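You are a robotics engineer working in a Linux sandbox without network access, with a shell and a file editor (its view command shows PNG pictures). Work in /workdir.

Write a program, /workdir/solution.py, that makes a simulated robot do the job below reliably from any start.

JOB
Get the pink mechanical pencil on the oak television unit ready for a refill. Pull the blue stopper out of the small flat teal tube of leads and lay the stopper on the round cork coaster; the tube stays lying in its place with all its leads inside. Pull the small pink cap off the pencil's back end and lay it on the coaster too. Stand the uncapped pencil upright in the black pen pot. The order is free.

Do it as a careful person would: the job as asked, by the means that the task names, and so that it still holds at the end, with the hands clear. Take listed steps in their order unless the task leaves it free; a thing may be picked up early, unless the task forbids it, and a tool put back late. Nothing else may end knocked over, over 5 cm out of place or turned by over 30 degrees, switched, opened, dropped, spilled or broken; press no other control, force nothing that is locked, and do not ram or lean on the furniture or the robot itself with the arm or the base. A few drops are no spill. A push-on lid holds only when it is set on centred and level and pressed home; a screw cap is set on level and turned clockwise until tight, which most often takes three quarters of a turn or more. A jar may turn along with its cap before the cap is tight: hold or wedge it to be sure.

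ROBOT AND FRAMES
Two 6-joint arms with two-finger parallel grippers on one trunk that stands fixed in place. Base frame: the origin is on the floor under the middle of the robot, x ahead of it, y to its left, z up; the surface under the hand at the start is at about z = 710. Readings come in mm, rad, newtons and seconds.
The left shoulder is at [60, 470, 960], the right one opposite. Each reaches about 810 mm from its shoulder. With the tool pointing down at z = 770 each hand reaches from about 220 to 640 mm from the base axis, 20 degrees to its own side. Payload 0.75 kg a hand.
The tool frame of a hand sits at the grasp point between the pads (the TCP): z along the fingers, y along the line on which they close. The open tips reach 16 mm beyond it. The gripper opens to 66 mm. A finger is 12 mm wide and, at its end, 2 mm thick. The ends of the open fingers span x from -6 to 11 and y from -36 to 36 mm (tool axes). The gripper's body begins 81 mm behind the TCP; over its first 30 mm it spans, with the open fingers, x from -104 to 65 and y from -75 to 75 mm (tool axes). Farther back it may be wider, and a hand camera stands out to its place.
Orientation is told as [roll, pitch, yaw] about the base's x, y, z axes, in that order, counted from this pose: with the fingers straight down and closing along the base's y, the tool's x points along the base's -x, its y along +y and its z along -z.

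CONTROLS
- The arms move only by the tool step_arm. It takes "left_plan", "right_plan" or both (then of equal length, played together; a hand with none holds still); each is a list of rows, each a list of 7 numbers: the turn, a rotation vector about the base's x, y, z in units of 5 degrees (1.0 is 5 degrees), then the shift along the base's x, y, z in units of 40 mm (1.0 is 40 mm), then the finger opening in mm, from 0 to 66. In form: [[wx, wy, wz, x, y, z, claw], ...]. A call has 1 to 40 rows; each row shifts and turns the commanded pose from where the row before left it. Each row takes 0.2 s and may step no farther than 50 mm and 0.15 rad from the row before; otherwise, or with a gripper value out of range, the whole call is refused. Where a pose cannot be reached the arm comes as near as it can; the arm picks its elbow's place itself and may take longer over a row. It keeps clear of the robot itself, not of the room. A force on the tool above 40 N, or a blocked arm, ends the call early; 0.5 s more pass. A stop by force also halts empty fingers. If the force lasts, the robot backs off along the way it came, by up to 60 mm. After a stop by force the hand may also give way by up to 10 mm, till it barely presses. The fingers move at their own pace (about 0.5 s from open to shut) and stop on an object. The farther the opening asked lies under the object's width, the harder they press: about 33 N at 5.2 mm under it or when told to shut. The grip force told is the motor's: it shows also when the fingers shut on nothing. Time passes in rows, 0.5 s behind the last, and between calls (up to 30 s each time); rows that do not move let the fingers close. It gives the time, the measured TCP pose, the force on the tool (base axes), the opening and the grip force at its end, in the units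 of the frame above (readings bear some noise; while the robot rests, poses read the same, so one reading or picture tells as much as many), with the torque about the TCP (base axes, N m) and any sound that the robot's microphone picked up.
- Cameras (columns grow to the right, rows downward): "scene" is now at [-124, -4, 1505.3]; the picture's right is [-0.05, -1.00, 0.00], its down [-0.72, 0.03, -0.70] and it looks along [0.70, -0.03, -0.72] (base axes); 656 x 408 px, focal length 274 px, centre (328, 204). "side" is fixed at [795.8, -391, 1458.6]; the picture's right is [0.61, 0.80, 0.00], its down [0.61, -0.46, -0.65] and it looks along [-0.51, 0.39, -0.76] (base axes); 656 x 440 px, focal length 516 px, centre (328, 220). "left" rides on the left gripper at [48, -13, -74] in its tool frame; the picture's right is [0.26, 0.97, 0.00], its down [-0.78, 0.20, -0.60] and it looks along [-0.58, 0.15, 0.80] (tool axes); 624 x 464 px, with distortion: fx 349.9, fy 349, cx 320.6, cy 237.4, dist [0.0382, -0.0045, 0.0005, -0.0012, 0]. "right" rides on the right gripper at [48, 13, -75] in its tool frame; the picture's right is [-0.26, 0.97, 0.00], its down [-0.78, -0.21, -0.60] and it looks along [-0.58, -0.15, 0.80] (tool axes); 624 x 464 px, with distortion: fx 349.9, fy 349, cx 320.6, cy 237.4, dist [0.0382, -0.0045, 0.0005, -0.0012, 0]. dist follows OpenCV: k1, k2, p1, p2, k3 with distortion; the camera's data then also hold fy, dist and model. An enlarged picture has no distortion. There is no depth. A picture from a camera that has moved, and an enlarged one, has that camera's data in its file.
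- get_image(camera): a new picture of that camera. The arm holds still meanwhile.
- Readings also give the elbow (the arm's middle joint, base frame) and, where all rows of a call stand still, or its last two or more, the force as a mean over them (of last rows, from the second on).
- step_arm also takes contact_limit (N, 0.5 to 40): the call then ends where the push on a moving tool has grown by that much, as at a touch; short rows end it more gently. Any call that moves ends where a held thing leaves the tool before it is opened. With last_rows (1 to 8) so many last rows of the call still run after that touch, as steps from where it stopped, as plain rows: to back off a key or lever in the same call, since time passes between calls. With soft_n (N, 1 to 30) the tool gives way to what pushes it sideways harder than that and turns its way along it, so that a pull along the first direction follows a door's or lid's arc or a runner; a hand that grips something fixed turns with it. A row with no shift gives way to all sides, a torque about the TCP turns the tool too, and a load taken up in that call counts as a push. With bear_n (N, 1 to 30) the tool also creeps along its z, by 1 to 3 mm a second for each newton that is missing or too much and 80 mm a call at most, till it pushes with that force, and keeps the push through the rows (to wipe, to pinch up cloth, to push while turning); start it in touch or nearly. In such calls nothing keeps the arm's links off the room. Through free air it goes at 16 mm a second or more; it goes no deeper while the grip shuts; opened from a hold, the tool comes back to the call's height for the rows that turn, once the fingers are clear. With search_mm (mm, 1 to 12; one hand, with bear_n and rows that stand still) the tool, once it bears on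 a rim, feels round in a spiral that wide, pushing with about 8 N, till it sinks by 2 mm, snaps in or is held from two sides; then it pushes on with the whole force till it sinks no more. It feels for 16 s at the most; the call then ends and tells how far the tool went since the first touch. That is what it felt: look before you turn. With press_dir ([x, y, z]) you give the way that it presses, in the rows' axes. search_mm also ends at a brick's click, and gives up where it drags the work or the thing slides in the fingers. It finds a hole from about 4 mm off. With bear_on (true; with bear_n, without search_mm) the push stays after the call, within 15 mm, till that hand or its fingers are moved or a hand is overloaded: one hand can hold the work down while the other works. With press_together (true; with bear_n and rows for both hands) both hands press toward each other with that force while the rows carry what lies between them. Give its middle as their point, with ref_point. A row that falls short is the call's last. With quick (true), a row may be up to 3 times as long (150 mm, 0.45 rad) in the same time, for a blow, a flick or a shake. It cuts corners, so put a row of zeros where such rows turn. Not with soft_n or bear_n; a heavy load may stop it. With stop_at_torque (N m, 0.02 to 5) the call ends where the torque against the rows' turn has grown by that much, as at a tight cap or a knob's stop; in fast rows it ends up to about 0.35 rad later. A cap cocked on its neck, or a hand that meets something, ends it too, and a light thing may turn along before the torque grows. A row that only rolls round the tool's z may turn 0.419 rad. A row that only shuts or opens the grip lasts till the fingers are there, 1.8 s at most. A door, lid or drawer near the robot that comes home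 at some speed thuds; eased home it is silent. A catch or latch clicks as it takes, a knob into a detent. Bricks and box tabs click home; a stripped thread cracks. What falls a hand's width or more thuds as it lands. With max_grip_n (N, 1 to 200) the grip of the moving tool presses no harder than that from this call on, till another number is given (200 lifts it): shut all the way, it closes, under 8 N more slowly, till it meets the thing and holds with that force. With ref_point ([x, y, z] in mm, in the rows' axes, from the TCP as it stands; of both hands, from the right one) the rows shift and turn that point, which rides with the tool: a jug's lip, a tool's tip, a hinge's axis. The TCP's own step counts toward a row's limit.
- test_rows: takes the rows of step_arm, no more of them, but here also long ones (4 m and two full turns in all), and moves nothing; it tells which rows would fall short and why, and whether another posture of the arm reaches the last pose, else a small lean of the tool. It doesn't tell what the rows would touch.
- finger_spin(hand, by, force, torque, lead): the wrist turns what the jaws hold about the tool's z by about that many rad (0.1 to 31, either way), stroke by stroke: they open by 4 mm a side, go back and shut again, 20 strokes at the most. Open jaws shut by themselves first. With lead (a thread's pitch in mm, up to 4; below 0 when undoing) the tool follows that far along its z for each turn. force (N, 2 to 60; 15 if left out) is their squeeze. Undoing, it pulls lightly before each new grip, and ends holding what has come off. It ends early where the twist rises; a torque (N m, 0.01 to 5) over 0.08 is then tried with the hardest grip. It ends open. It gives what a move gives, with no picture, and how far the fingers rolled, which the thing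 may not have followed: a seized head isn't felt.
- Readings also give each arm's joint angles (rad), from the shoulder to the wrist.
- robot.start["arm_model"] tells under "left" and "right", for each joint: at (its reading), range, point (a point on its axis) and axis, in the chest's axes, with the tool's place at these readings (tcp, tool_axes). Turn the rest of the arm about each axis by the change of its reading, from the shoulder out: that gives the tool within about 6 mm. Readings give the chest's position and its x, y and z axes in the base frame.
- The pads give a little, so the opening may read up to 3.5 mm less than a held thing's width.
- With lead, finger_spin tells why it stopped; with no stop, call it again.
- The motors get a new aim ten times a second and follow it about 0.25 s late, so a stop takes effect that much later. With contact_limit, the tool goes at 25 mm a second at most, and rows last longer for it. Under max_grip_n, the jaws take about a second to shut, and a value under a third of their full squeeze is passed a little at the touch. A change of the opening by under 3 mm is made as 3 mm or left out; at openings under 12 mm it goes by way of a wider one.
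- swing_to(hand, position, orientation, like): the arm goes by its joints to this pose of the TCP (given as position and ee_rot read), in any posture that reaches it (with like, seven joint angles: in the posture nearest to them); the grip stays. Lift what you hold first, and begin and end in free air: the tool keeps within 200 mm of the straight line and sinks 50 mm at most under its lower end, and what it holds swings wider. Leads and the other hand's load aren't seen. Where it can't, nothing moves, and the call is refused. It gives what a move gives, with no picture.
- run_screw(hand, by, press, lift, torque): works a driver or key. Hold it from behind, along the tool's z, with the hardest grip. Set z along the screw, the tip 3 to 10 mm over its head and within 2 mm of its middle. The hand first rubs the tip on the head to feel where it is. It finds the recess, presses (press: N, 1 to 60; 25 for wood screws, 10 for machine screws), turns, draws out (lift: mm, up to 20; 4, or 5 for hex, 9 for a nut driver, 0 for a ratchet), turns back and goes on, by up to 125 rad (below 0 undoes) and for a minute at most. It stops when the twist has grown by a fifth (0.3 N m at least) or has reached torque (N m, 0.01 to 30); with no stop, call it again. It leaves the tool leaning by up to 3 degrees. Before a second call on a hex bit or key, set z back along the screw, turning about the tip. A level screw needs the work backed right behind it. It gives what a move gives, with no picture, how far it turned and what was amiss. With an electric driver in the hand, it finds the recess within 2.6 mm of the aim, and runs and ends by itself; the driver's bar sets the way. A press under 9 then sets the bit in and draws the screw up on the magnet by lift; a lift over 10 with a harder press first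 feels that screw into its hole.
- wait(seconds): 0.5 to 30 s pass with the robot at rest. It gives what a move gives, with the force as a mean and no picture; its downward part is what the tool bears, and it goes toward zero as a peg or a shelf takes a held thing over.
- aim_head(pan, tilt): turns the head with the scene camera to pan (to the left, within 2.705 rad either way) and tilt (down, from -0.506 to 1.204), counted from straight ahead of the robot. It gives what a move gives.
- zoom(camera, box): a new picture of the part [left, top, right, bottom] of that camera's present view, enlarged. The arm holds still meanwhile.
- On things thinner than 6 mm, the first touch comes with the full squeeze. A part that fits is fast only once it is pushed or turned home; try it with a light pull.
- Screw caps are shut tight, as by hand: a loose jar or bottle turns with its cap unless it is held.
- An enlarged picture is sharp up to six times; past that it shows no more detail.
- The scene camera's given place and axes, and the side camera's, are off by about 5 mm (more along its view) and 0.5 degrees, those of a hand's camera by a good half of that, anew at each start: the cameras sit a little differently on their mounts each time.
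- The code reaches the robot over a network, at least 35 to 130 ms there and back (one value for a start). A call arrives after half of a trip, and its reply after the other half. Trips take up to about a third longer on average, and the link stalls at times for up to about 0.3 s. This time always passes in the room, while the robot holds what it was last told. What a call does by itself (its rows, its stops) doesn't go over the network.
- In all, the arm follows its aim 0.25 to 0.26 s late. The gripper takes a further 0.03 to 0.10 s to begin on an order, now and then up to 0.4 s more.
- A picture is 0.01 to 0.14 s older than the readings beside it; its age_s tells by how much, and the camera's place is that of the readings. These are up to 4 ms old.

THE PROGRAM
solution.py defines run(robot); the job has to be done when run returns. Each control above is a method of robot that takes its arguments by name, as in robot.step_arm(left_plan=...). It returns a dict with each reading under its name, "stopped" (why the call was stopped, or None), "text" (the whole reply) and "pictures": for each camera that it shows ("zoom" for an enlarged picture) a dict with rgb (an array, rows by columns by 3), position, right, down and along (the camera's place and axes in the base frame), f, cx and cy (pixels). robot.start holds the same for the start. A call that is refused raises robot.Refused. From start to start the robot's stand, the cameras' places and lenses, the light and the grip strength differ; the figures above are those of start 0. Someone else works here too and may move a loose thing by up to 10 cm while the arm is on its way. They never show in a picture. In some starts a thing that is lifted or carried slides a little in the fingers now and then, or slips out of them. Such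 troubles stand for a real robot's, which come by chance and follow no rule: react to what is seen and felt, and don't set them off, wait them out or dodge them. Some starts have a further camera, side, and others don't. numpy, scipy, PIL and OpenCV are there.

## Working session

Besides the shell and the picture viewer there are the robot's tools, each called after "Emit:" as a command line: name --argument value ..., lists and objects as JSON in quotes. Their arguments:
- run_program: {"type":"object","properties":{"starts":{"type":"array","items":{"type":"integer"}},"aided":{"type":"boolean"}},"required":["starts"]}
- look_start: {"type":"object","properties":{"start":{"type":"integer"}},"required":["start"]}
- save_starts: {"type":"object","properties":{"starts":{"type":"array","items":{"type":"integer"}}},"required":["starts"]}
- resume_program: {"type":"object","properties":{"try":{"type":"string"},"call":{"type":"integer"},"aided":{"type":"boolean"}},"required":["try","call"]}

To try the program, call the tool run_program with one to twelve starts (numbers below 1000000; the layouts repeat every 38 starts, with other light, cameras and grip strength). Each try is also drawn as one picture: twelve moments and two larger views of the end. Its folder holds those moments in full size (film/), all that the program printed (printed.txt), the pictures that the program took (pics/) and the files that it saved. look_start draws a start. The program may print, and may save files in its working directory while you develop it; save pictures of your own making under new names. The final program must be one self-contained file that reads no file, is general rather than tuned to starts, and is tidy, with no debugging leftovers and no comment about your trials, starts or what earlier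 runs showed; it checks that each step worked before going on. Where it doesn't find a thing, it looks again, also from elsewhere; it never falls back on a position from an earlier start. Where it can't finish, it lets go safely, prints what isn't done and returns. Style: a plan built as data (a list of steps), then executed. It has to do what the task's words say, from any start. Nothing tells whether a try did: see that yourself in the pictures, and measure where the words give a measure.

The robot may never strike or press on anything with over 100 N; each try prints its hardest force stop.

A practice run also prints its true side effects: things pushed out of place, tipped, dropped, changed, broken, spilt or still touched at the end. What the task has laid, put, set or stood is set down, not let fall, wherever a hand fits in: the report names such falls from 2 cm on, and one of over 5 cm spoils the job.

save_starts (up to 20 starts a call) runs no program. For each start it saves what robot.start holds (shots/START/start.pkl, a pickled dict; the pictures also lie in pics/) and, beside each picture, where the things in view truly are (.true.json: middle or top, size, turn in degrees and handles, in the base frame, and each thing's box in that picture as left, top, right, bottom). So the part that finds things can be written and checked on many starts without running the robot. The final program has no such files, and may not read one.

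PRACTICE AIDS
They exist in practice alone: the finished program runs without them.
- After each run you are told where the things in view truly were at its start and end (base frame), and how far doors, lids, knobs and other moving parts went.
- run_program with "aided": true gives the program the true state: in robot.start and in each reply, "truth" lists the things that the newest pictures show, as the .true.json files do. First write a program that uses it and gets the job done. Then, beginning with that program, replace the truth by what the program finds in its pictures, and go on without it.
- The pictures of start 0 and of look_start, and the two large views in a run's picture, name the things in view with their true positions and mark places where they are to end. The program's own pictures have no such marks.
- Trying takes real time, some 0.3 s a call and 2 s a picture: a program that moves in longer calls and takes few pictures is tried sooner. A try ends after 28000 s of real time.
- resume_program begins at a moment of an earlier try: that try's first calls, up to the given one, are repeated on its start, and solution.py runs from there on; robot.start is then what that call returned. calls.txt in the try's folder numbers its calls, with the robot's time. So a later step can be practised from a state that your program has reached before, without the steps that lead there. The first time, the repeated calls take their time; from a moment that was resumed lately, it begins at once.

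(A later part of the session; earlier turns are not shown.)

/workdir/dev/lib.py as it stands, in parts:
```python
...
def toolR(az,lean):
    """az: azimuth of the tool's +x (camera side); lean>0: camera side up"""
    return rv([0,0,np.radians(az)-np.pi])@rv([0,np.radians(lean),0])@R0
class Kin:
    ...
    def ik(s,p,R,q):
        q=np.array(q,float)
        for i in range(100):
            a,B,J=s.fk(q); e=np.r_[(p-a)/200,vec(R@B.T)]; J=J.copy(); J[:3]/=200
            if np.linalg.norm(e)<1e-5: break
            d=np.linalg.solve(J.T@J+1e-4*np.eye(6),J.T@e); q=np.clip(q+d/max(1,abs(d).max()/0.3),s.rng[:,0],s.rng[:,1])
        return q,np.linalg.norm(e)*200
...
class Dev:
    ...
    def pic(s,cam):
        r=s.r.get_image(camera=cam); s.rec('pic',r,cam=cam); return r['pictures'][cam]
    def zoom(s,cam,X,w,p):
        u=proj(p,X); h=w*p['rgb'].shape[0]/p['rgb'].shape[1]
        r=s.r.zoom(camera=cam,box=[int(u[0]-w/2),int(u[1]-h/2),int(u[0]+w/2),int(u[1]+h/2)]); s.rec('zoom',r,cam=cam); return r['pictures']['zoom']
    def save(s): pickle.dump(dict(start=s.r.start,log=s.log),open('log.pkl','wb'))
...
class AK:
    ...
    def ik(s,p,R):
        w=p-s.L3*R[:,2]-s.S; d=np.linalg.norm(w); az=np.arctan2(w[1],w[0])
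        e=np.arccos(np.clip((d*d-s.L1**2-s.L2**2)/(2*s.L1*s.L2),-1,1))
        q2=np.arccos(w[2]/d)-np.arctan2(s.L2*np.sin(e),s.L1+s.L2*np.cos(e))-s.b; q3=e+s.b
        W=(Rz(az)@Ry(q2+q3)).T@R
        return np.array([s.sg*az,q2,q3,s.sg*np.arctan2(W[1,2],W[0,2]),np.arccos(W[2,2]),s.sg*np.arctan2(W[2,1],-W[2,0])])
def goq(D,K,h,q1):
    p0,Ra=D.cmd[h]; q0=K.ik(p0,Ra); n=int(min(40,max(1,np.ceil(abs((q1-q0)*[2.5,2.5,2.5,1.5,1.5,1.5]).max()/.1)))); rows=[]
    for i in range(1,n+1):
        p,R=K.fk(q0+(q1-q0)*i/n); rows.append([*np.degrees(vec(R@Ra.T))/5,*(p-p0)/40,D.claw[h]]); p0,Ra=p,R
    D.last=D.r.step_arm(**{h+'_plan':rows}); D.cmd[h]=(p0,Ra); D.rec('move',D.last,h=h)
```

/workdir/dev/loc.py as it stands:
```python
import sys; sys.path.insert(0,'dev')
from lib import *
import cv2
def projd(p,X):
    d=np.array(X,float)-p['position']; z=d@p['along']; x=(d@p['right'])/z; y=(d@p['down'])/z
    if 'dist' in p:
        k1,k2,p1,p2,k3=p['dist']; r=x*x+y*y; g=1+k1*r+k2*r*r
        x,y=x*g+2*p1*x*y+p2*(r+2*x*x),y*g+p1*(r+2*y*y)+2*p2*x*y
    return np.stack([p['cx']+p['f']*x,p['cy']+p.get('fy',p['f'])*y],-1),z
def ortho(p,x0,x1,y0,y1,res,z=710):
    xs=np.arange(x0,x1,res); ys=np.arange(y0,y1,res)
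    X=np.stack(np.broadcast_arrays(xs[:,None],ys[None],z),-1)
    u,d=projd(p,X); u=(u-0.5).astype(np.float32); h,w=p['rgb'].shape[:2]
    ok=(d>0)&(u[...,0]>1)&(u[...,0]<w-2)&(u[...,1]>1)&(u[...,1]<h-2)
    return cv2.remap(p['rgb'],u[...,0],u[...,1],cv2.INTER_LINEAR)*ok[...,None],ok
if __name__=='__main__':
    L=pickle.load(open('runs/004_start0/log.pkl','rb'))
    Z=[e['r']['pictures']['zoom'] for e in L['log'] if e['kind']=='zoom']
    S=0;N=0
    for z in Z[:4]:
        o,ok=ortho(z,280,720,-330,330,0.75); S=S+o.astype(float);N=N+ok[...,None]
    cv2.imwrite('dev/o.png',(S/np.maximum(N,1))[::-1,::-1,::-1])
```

```bash
cd /workdir; cat > dev/meas.py <<'E'
import sys,json; sys.path.insert(0,'dev')
from loc import *
def load(f):
    p={k:(np.array(v) if isinstance(v,list) else v) for k,v in json.load(open(f+'.json')).items()}; p['rgb']=cv2.imread(f+'.png')[...,::-1].copy(); return p
if __name__=='__main__':
    a,_=ortho(load('runs/003_start0/pics/001_zoom'),340,490,100,140,.1,716); a=np.ascontiguousarray(a.transpose(1,0,2))
    b,_=ortho(load('runs/003_start0/pics/002_zoom'),450,490,-145,5,.1,715.5)
    for im,o in((a,340),(b,-145)):
        for i in range(0,150,5):
            cv2.line(im,(i*10,0),(i*10,40 if i%10==0 else 20),(255,255,255)); 
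            if i%10==0: cv2.putText(im,str(o+i),(i*10+2,50),0,.45,(255,255,255))
        for i in range(0,40,5): cv2.line(im,(0,i*10),(20,i*10),(255,255,255))
    cv2.imwrite('dev/o.png',np.vstack([a,b])[...,::-1])
E
python3 dev/meas.py
```

```text
(no output)
```

View /workdir/dev/o.png

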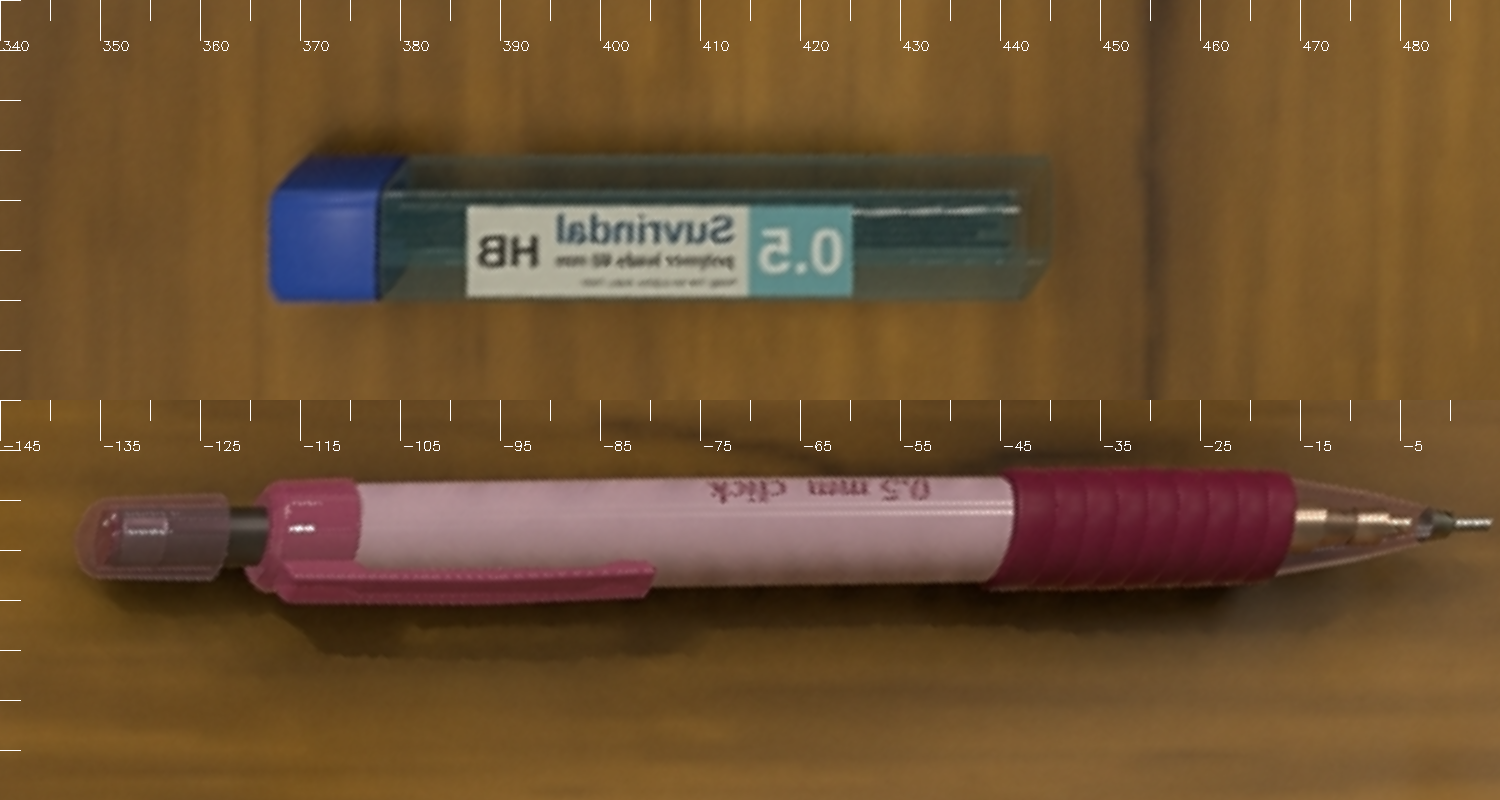

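```bash
cd /workdir; cat > /tmp/exp.py <<'E'
def run(robot):
    D=Dev(robot); s=robot.start
    T={t['name']:np.array(t['centre']) for t in s['truth']}
    o=T['lead tube']-[415,120,713]
    K={h:AK(s['arm_model'][h],np.array(s['chest position'])) for h in('left','right')}
    def go(h,P,R): goq(D,K[h],h,K[h].ik(np.array(P,float),R))
    go('left',(300,380,950),toolR(180,0)); go('right',(300,-380,950),toolR(180,0))
    sc=D.pic('scene')
    for X in ((400,160,710),(400,-160,710),(640,160,710),(640,-160,710)): D.zoom('scene',X,135,sc)
    go('left',(380,120,900),toolR(180,0)); D.pic('left')
    go('left',o+(400,120,840),toolR(180,-20)); D.pic('left')
    go('left',o+(390,130,840),toolR(0-70,30))
    go('left',o+(390,130,765),toolR(0-70,30)); D.pic('left')
    go('left',o+(390,130,860),toolR(0-70,30)); go('left',(300,380,950),toolR(180,0))
    go('right',(380,-100,900),toolR(180,0)); D.pic('right')
    go('right',o+(440,-90,900),toolR(80,25)); go('right',o+(440,-90,830),toolR(75,28)); D.pic('right')
    go('right',o+(435,-110,775),toolR(70,30)); D.pic('right')
    go('right',o+(435,-110,900),toolR(70,30))
    D.save()
E
cat dev/lib.py /tmp/exp.py > solution.py
```

```text
(no output)
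```

Emit:
run_program --starts '[3,7,11,28,31,34,6,13]' --aided true

```text
start 3: the program ran to its end; ended at 46 s after 24 calls; force stops 0; side effects: none; picture: runs/008_start3/film.png
truly, at the start (base frame, mm): lead tube middle [465.0, 120.0, 713.0], turned -90.0 degrees; pink pencil button middle [519.0, -129.0, 715.0], slid to -0.0 (shut 0.0, open 3.0); mechanical pencil middle [520.0, -61.0, 716.0], turned 0.0 degrees; pen pot middle [640.0, -150.0, 759.0], turned -90.0 degrees; lead tube cap middle [430.0, 120.0, 713.0], turned -90.0 degrees; coaster middle [610.0, 50.0, 713.0], turned -90.0 degrees
truly, at the end (base frame, mm): lead tube middle [465.0, 120.0, 713.0], turned -90.0 degrees; pink pencil button middle [519.0, -129.0, 715.0], slid to -0.0 (shut 0.0, open 3.0); mechanical pencil middle [520.0, -61.0, 716.0], turned 0.0 degrees; pen pot middle [640.0, -150.0, 759.0], turned -90.0 degrees; pencil cap middle [519.0, -133.0, 715.0], turned 0.0 degrees; coaster middle [610.0, 50.0, 713.0], turned -90.0 degrees; fine pencil lead middle [466.0, 118.0, 712.0], turned -90.0 degrees; fine pencil lead middle [464.0, 119.0, 712.0], turned -90.0 degrees; fine pencil lead middle [462.0, 119.0, 712.0], turned -90.0 degrees; fine pencil lead middle [465.0, 120.0, 712.0], turned -90.0 degrees; fine pencil lead middle [463.0, 121.0, 712.0], turned -90.0 degrees; fine pencil lead middle [466.0, 122.0, 712.0], turned -90.0 degrees; lead tube cap middle [430.0, 120.0, 713.0], turned -90.0 degrees; paper sheet middle [780.0, -55.0, 710.0], its own corners [[671.0, 91.0, 710.0], [678.0, -206.0, 710.0], [888.0, -200.0, 710.0], [881.0, 97.0, 710.0]], 100% lying open; book middle [442.0, -24.0, 487.0], turned -90.0 degrees; book middle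 [442.0, 12.0, 487.0], turned -90.0 degrees
truly, parts that move: pink pencil button slides from 0 (shut) to 3 (open) mm: -0 at the start, -0 to -0 on the way, -0 at the end

start 7: the program ran to its end; ended at 47 s after 24 calls; force stops 0; side effects: none; picture: runs/008_start7/film.png
truly, at the start (base frame, mm): lead tube middle [465.0, 120.0, 713.0], turned -90.0 degrees; pink pencil button middle [519.0, -129.0, 715.0], slid to -0.0 (shut 0.0, open 3.0); mechanical pencil middle [520.0, -61.0, 716.0], turned 0.0 degrees; pen pot middle [640.0, -150.0, 759.0], turned -90.0 degrees; pencil cap middle [519.0, -133.0, 715.0], turned 0.0 degrees; lead tube cap middle [430.0, 120.0, 713.0], turned -90.0 degrees
truly, at the end (base frame, mm): lead tube middle [465.0, 120.0, 713.0], turned -90.0 degrees; pink pencil button middle [519.0, -129.0, 715.0], slid to -0.0 (shut 0.0, open 3.0); mechanical pencil middle [520.0, -61.0, 716.0], turned 0.0 degrees; pen pot middle [640.0, -150.0, 759.0], turned -90.0 degrees; pencil cap middle [519.0, -133.0, 715.0], turned 0.0 degrees; coaster middle [610.0, 50.0, 713.0], turned -90.0 degrees; fine pencil lead middle [466.0, 118.0, 712.0], turned -90.0 degrees; fine pencil lead middle [464.0, 119.0, 712.0], turned -90.0 degrees; fine pencil lead middle [462.0, 119.0, 712.0], turned -90.0 degrees; fine pencil lead middle [465.0, 120.0, 712.0], turned -90.0 degrees; fine pencil lead middle [463.0, 121.0, 712.0], turned -90.0 degrees; fine pencil lead middle [466.0, 122.0, 712.0], turned -90.0 degrees; lead tube cap middle [430.0, 120.0, 713.0], turned -90.0 degrees; paper sheet middle [780.0, -55.0, 710.0], its own corners [[671.0, 91.0, 710.0], [678.0, -206.0, 710.0], [888.0, -200.0, 710.0], [881.0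, 97.0, 710.0]], 100% lying open; book middle [442.0, -24.0, 487.0], turned -90.0 degrees; book middle [442.0, 12.0, 487.0], turned -90.0 degrees
truly, parts that move: pink pencil button slides from 0 (shut) to 3 (open) mm: -0 at the start, -0 to -0 on the way, -0 at the end

start 11: the program ran to its end; ended at 45 s after 24 calls; force stops 0; side effects: none; picture: runs/008_start11/film.png
truly, at the start (base frame, mm): lead tube middle [465.0, 120.0, 713.0], turned -90.0 degrees; pink pencil button middle [519.0, -129.0, 715.0], slid to -0.0 (shut 0.0, open 3.0); mechanical pencil middle [520.0, -61.0, 716.0], turned 0.0 degrees; pen pot middle [640.0, -150.0, 759.0], turned -90.0 degrees; lead tube cap middle [430.0, 120.0, 713.0], turned -90.0 degrees; fine pencil lead middle [466.0, 118.0, 712.0], turned -90.0 degrees; coaster middle [610.0, 50.0, 713.0], turned -90.0 degrees
truly, at the end (base frame, mm): lead tube middle [465.0, 120.0, 713.0], turned -90.0 degrees; pink pencil button middle [519.0, -129.0, 715.0], slid to -0.0 (shut 0.0, open 3.0); mechanical pencil middle [520.0, -61.0, 716.0], turned 0.0 degrees; pen pot middle [640.0, -150.0, 759.0], turned -90.0 degrees; pencil cap middle [519.0, -133.0, 715.0], turned 0.0 degrees; coaster middle [610.0, 50.0, 713.0], turned -90.0 degrees; fine pencil lead middle [466.0, 118.0, 712.0], turned -90.0 degrees; fine pencil lead middle [464.0, 119.0, 712.0], turned -90.0 degrees; fine pencil lead middle [462.0, 120.0, 712.0], turned -90.0 degrees; fine pencil lead middle [465.0, 120.0, 712.0], turned -90.0 degrees; fine pencil lead middle [463.0, 121.0, 712.0], turned -90.0 degrees; fine pencil lead middle [466.0, 122.0, 712.0], turned -90.0 degrees; lead tube cap middle [430.0, 120.0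, 713.0], turned -90.0 degrees; paper sheet middle [780.0, -54.0, 710.0], its own corners [[671.0, 91.0, 710.0], [679.0, -206.0, 710.0], [888.0, -200.0, 710.0], [881.0, 97.0, 710.0]], 100% lying open; book middle [442.0, -24.0, 487.0], turned -90.0 degrees; book middle [442.0, 12.0, 487.0], turned -90.0 degrees
truly, parts that move: pink pencil button slides from 0 (shut) to 3 (open) mm: -0 at the start, -0 to -0 on the way, -0 at the end

start 28: the program ran to its end; ended at 48 s after 24 calls; force stops 0; side effects: none; picture: runs/008_start28/film.png
truly, at the start (base frame, mm): lead tube middle [465.0, 120.0, 713.0], turned -90.0 degrees; pink pencil button middle [519.0, -129.0, 715.0], slid to -0.0 (shut 0.0, open 3.0); mechanical pencil middle [520.0, -61.0, 716.0], turned 0.0 degrees; pen pot middle [640.0, -150.0, 759.0], turned -90.0 degrees; pencil cap middle [519.0, -133.0, 715.0], turned 0.0 degrees; lead tube cap middle [430.0, 120.0, 713.0], turned -90.0 degrees
truly, at the end (base frame, mm): lead tube middle [465.0, 120.0, 713.0], turned -90.0 degrees; pink pencil button middle [519.0, -129.0, 715.0], slid to -0.0 (shut 0.0, open 3.0); mechanical pencil middle [520.0, -61.0, 716.0], turned 0.0 degrees; pen pot middle [640.0, -150.0, 759.0], turned -90.0 degrees; pencil cap middle [519.0, -133.0, 715.0], turned 0.0 degrees; coaster middle [610.0, 50.0, 713.0], turned -90.0 degrees; fine pencil lead middle [466.0, 118.0, 712.0], turned -90.0 degrees; fine pencil lead middle [464.0, 119.0, 712.0], turned -90.0 degrees; fine pencil lead middle [462.0, 120.0, 712.0], turned -90.0 degrees; fine pencil lead middle [465.0, 120.0, 712.0], turned -90.0 degrees; fine pencil lead middle [463.0, 121.0, 712.0], turned -90.0 degrees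; fine pencil lead middle [466.0, 122.0, 712.0], turned -90.0 degrees; lead tube cap middle [430.0, 120.0, 713.0], turned -90.0 degrees; paper sheet middle [780.0, -54.0, 710.0], its own corners [[671.0, 91.0, 710.0], [679.0, -206.0, 710.0], [888.0, -200.0, 710.0], [881.0, 97.0, 710.0]], 100% lying open; book middle [442.0, -24.0, 487.0], turned -90.0 degrees; book middle [442.0, 12.0, 487.0], turned -90.0 degrees
truly, parts that move: pink pencil button slides from 0 (shut) to 3 (open) mm: -0 at the start, -0 to -0 on the way, -0 at the end

start 31: the program ran to its end; ended at 45 s after 24 calls; force stops 0; side effects: none; picture: runs/008_start31/film.png
truly, at the start (base frame, mm): lead tube middle [465.0, 120.0, 713.0], turned -90.0 degrees; pink pencil button middle [519.0, -129.0, 715.0], slid to -0.0 (shut 0.0, open 3.0); mechanical pencil middle [520.0, -61.0, 716.0], turned 0.0 degrees; pen pot middle [640.0, -150.0, 759.0], turned -90.0 degrees; lead tube cap middle [430.0, 120.0, 713.0], turned -90.0 degrees; fine pencil lead middle [464.0, 119.0, 712.0], turned -90.0 degrees; fine pencil lead middle [466.0, 118.0, 712.0], turned -90.0 degrees; coaster middle [610.0, 50.0, 713.0], turned -90.0 degrees
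truly, at the end (base frame, mm): lead tube middle [465.0, 120.0, 713.0], turned -90.0 degrees; pink pencil button middle [519.0, -129.0, 715.0], slid to -0.0 (shut 0.0, open 3.0); mechanical pencil middle [520.0, -61.0, 716.0], turned 0.0 degrees; pen pot middle [640.0, -150.0, 759.0], turned -90.0 degrees; pencil cap middle [519.0, -133.0, 715.0], turned 0.0 degrees; coaster middle [610.0, 50.0, 713.0], turned -90.0 degrees; fine pencil lead middle [466.0, 118.0, 712.0], turned -90.0 degrees; fine pencil lead middle [464.0, 119.0, 712.0], turned -90.0 degrees; fine pencil lead middle [462.0, 119.0, 712.0], turned -90.0 degrees; fine pencil lead middle [465.0, 120.0, 712.0], turned -90.0 degrees; fine pencil lead middle [463.0, 121.0, 712.0], turned -90.0 degrees; fine pencil lead middle [466.0, 122.0, 712.0], turned -90.0 degrees; lead tube cap middle [430.0, 120.0, 713.0], turned -90.0 degrees; paper sheet middle [780.0, -55.0, 710.0], its own corners [[671.0, 91.0, 710.0], [678.0, -206.0, 710.0], [888.0, -200.0, 710.0], [881.0, 97.0, 710.0]], 100% lying open; book middle [442.0, -24.0, 487.0], turned -90.0 degrees; book middle [442.0, 12.0, 487.0], turned -90.0 degrees
truly, parts that move: pink pencil button slides from 0 (shut) to 3 (open) mm: -0 at the start, -0 to -0 on the way, -0 at the end

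start 34: the program ran to its end; ended at 47 s after 24 calls; force stops 0; side effects: none; picture: runs/008_start34/film.png
truly, at the start (base frame, mm): lead tube middle [465.0, 120.0, 713.0], turned -90.0 degrees; pink pencil button middle [519.0, -129.0, 715.0], slid to -0.0 (shut 0.0, open 3.0); mechanical pencil middle [520.0, -61.0, 716.0], turned 0.0 degrees; pen pot middle [640.0, -150.0, 759.0], turned -90.0 degrees; pencil cap middle [519.0, -133.0, 715.0], turned 0.0 degrees; lead tube cap middle [430.0, 120.0, 713.0], turned -90.0 degrees; coaster middle [610.0, 50.0, 713.0], turned -90.0 degrees
truly, at the end (base frame, mm): lead tube middle [465.0, 120.0, 713.0], turned -90.0 degrees; pink pencil button middle [519.0, -129.0, 715.0], slid to -0.0 (shut 0.0, open 3.0); mechanical pencil middle [520.0, -61.0, 716.0], turned 0.0 degrees; pen pot middle [640.0, -150.0, 759.0], turned -90.0 degrees; pencil cap middle [519.0, -133.0, 715.0], turned 0.0 degrees; coaster middle [610.0, 50.0, 713.0], turned -90.0 degrees; fine pencil lead middle [466.0, 118.0, 712.0], turned -90.0 degrees; fine pencil lead middle [464.0, 119.0, 712.0], turned -90.0 degrees; fine pencil lead middle [462.0, 119.0, 712.0], turned -90.0 degrees; fine pencil lead middle [465.0, 120.0, 712.0], turned -90.0 degrees; fine pencil lead middle [463.0, 121.0, 712.0], turned -90.0 degrees; fine pencil lead middle [466.0, 122.0, 712.0], turned -90.0 degrees; lead tube cap middle [430.0, 120.0, 713.0], turned -90.0 degrees; paper sheet middle [780.0, -55.0, 710.0], its own corners [[671.0, 91.0, 710.0], [678.0, -206.0, 710.0], [888.0, -200.0, 710.0], [881.0, 97.0, 710.0]], 100% lying open; book middle [442.0, -24.0, 487.0], turned -90.0 degrees; book middle [442.0, 12.0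, 487.0], turned -90.0 degrees
truly, parts that move: pink pencil button slides from 0 (shut) to 3 (open) mm: -0 at the start, -0 to -0 on the way, -0 at the end

start 6: the program ran to its end; ended at 46 s after 24 calls; force stops 0; side effects: none; picture: runs/008_start6/film.png
truly, at the start (base frame, mm): lead tube middle [515.0, 120.0, 713.0], turned -90.0 degrees; pink pencil button middle [569.0, -129.0, 715.0], slid to -0.0 (shut 0.0, open 3.0); mechanical pencil middle [570.0, -61.0, 716.0], turned 0.0 degrees; pen pot middle [690.0, -150.0, 759.0], turned -90.0 degrees; lead tube cap middle [480.0, 120.0, 713.0], turned -90.0 degrees
truly, at the end (base frame, mm): lead tube middle [515.0, 120.0, 713.0], turned -90.0 degrees; pink pencil button middle [569.0, -129.0, 715.0], slid to -0.0 (shut 0.0, open 3.0); mechanical pencil middle [570.0, -61.0, 716.0], turned 0.0 degrees; pen pot middle [690.0, -150.0, 759.0], turned -90.0 degrees; pencil cap middle [569.0, -133.0, 715.0], turned 0.0 degrees; coaster middle [660.0, 50.0, 713.0], turned -90.0 degrees; fine pencil lead middle [516.0, 118.0, 712.0], turned -90.0 degrees; fine pencil lead middle [514.0, 118.0, 712.0], turned -90.0 degrees; fine pencil lead middle [512.0, 119.0, 712.0], turned -90.0 degrees; fine pencil lead middle [515.0, 120.0, 712.0], turned -90.0 degrees; fine pencil lead middle [513.0, 121.0, 712.0], turned -90.0 degrees; fine pencil lead middle [516.0, 122.0, 712.0], turned -90.0 degrees; lead tube cap middle [480.0, 120.0, 713.0], turned -90.0 degrees; paper sheet middle [830.0, -55.0, 710.0], its own corners [[721.0, 91.0, 710.0], [728.0, -206.0, 710.0], [938.0, -200.0, 710.0], [931.0, 97.0, 710.0]], 100% lying open; book middle [492.0, -24.0, 487.0], turned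 -90.0 degrees; book middle [492.0, 12.0, 487.0], turned -90.0 degrees
truly, parts that move: pink pencil button slides from 0 (shut) to 3 (open) mm: -0 at the start, -0 to -0 on the way, -0 at the end

start 13: the program ran to its end; ended at 46 s after 24 calls; force stops 0; side effects: none; picture: runs/008_start13/film.png
truly, at the start (base frame, mm): lead tube middle [465.0, 170.0, 713.0], turned -90.0 degrees; pink pencil button middle [519.0, -79.0, 715.0], slid to -0.0 (shut 0.0, open 3.0); mechanical pencil middle [520.0, -11.0, 716.0], turned 0.0 degrees; pen pot middle [640.0, -100.0, 759.0], turned -90.0 degrees; lead tube cap middle [430.0, 170.0, 713.0], turned -90.0 degrees; coaster middle [610.0, 100.0, 713.0], turned -90.0 degrees; pencil cap middle [519.0, -83.0, 715.0], turned 0.0 degrees
truly, at the end (base frame, mm): lead tube middle [465.0, 170.0, 713.0], turned -90.0 degrees; pink pencil button middle [519.0, -79.0, 715.0], slid to -0.0 (shut 0.0, open 3.0); mechanical pencil middle [520.0, -11.0, 716.0], turned 0.0 degrees; pen pot middle [640.0, -100.0, 759.0], turned -90.0 degrees; pencil cap middle [519.0, -83.0, 715.0], turned 0.0 degrees; coaster middle [610.0, 100.0, 713.0], turned -90.0 degrees; fine pencil lead middle [466.0, 168.0, 712.0], turned -90.0 degrees; fine pencil lead middle [464.0, 169.0, 712.0], turned -90.0 degrees; fine pencil lead middle [462.0, 170.0, 712.0], turned -90.0 degrees; fine pencil lead middle [465.0, 170.0, 712.0], turned -90.0 degrees; fine pencil lead middle [463.0, 171.0, 712.0], turned -90.0 degrees; fine pencil lead middle [466.0, 172.0, 712.0], turned -90.0 degrees; lead tube cap middle [430.0, 170.0, 713.0], turned -90.0 degrees; paper sheet middle [780.0, -4.0, 710.0], its own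 corners [[671.0, 141.0, 710.0], [679.0, -156.0, 710.0], [888.0, -150.0, 710.0], [881.0, 147.0, 710.0]], 100% lying open; book middle [442.0, 26.0, 487.0], turned -90.0 degrees; book middle [442.0, 62.0, 487.0], turned -90.0 degrees
truly, parts that move: pink pencil button slides from 0 (shut) to 3 (open) mm: -0 at the start, -0 to -0 on the way, -0 at the end
```

```bash
cd /workdir; cat > dev/v1.py <<'E'
import sys; sys.path.insert(0,'dev')
from loc import *
rows=[]
for n in (3,7,11,28,31,34,6,13):
    L=pickle.load(open(f'runs/008_start{n}/log.pkl','rb'))
    Z=[e['r']['pictures']['zoom'] for e in L['log'] if e['kind']=='zoom']; S=0;N=0
    for z in Z[:4]:
        o,ok=ortho(z,270,870,-400,400,1); S=S+o.astype(np.float32);N=N+ok[...,None]
    o=(S/np.maximum(N,1)).astype(np.uint8)[::-1,::-1]
    P=[e['r']['pictures'][e['cam']]['rgb'] for e in L['log'] if e['kind']=='pic' and e['cam']!='scene']
    rows.append(np.hstack([cv2.resize(i,(260,195),interpolation=cv2.INTER_AREA) for i in [o]+P[1:3]+P[3:]]))
cv2.imwrite('dev/o.png',np.vstack(rows)[...,::-1])
E
python3 dev/v1.py 2>/dev/null
```

```text
(no output)
```

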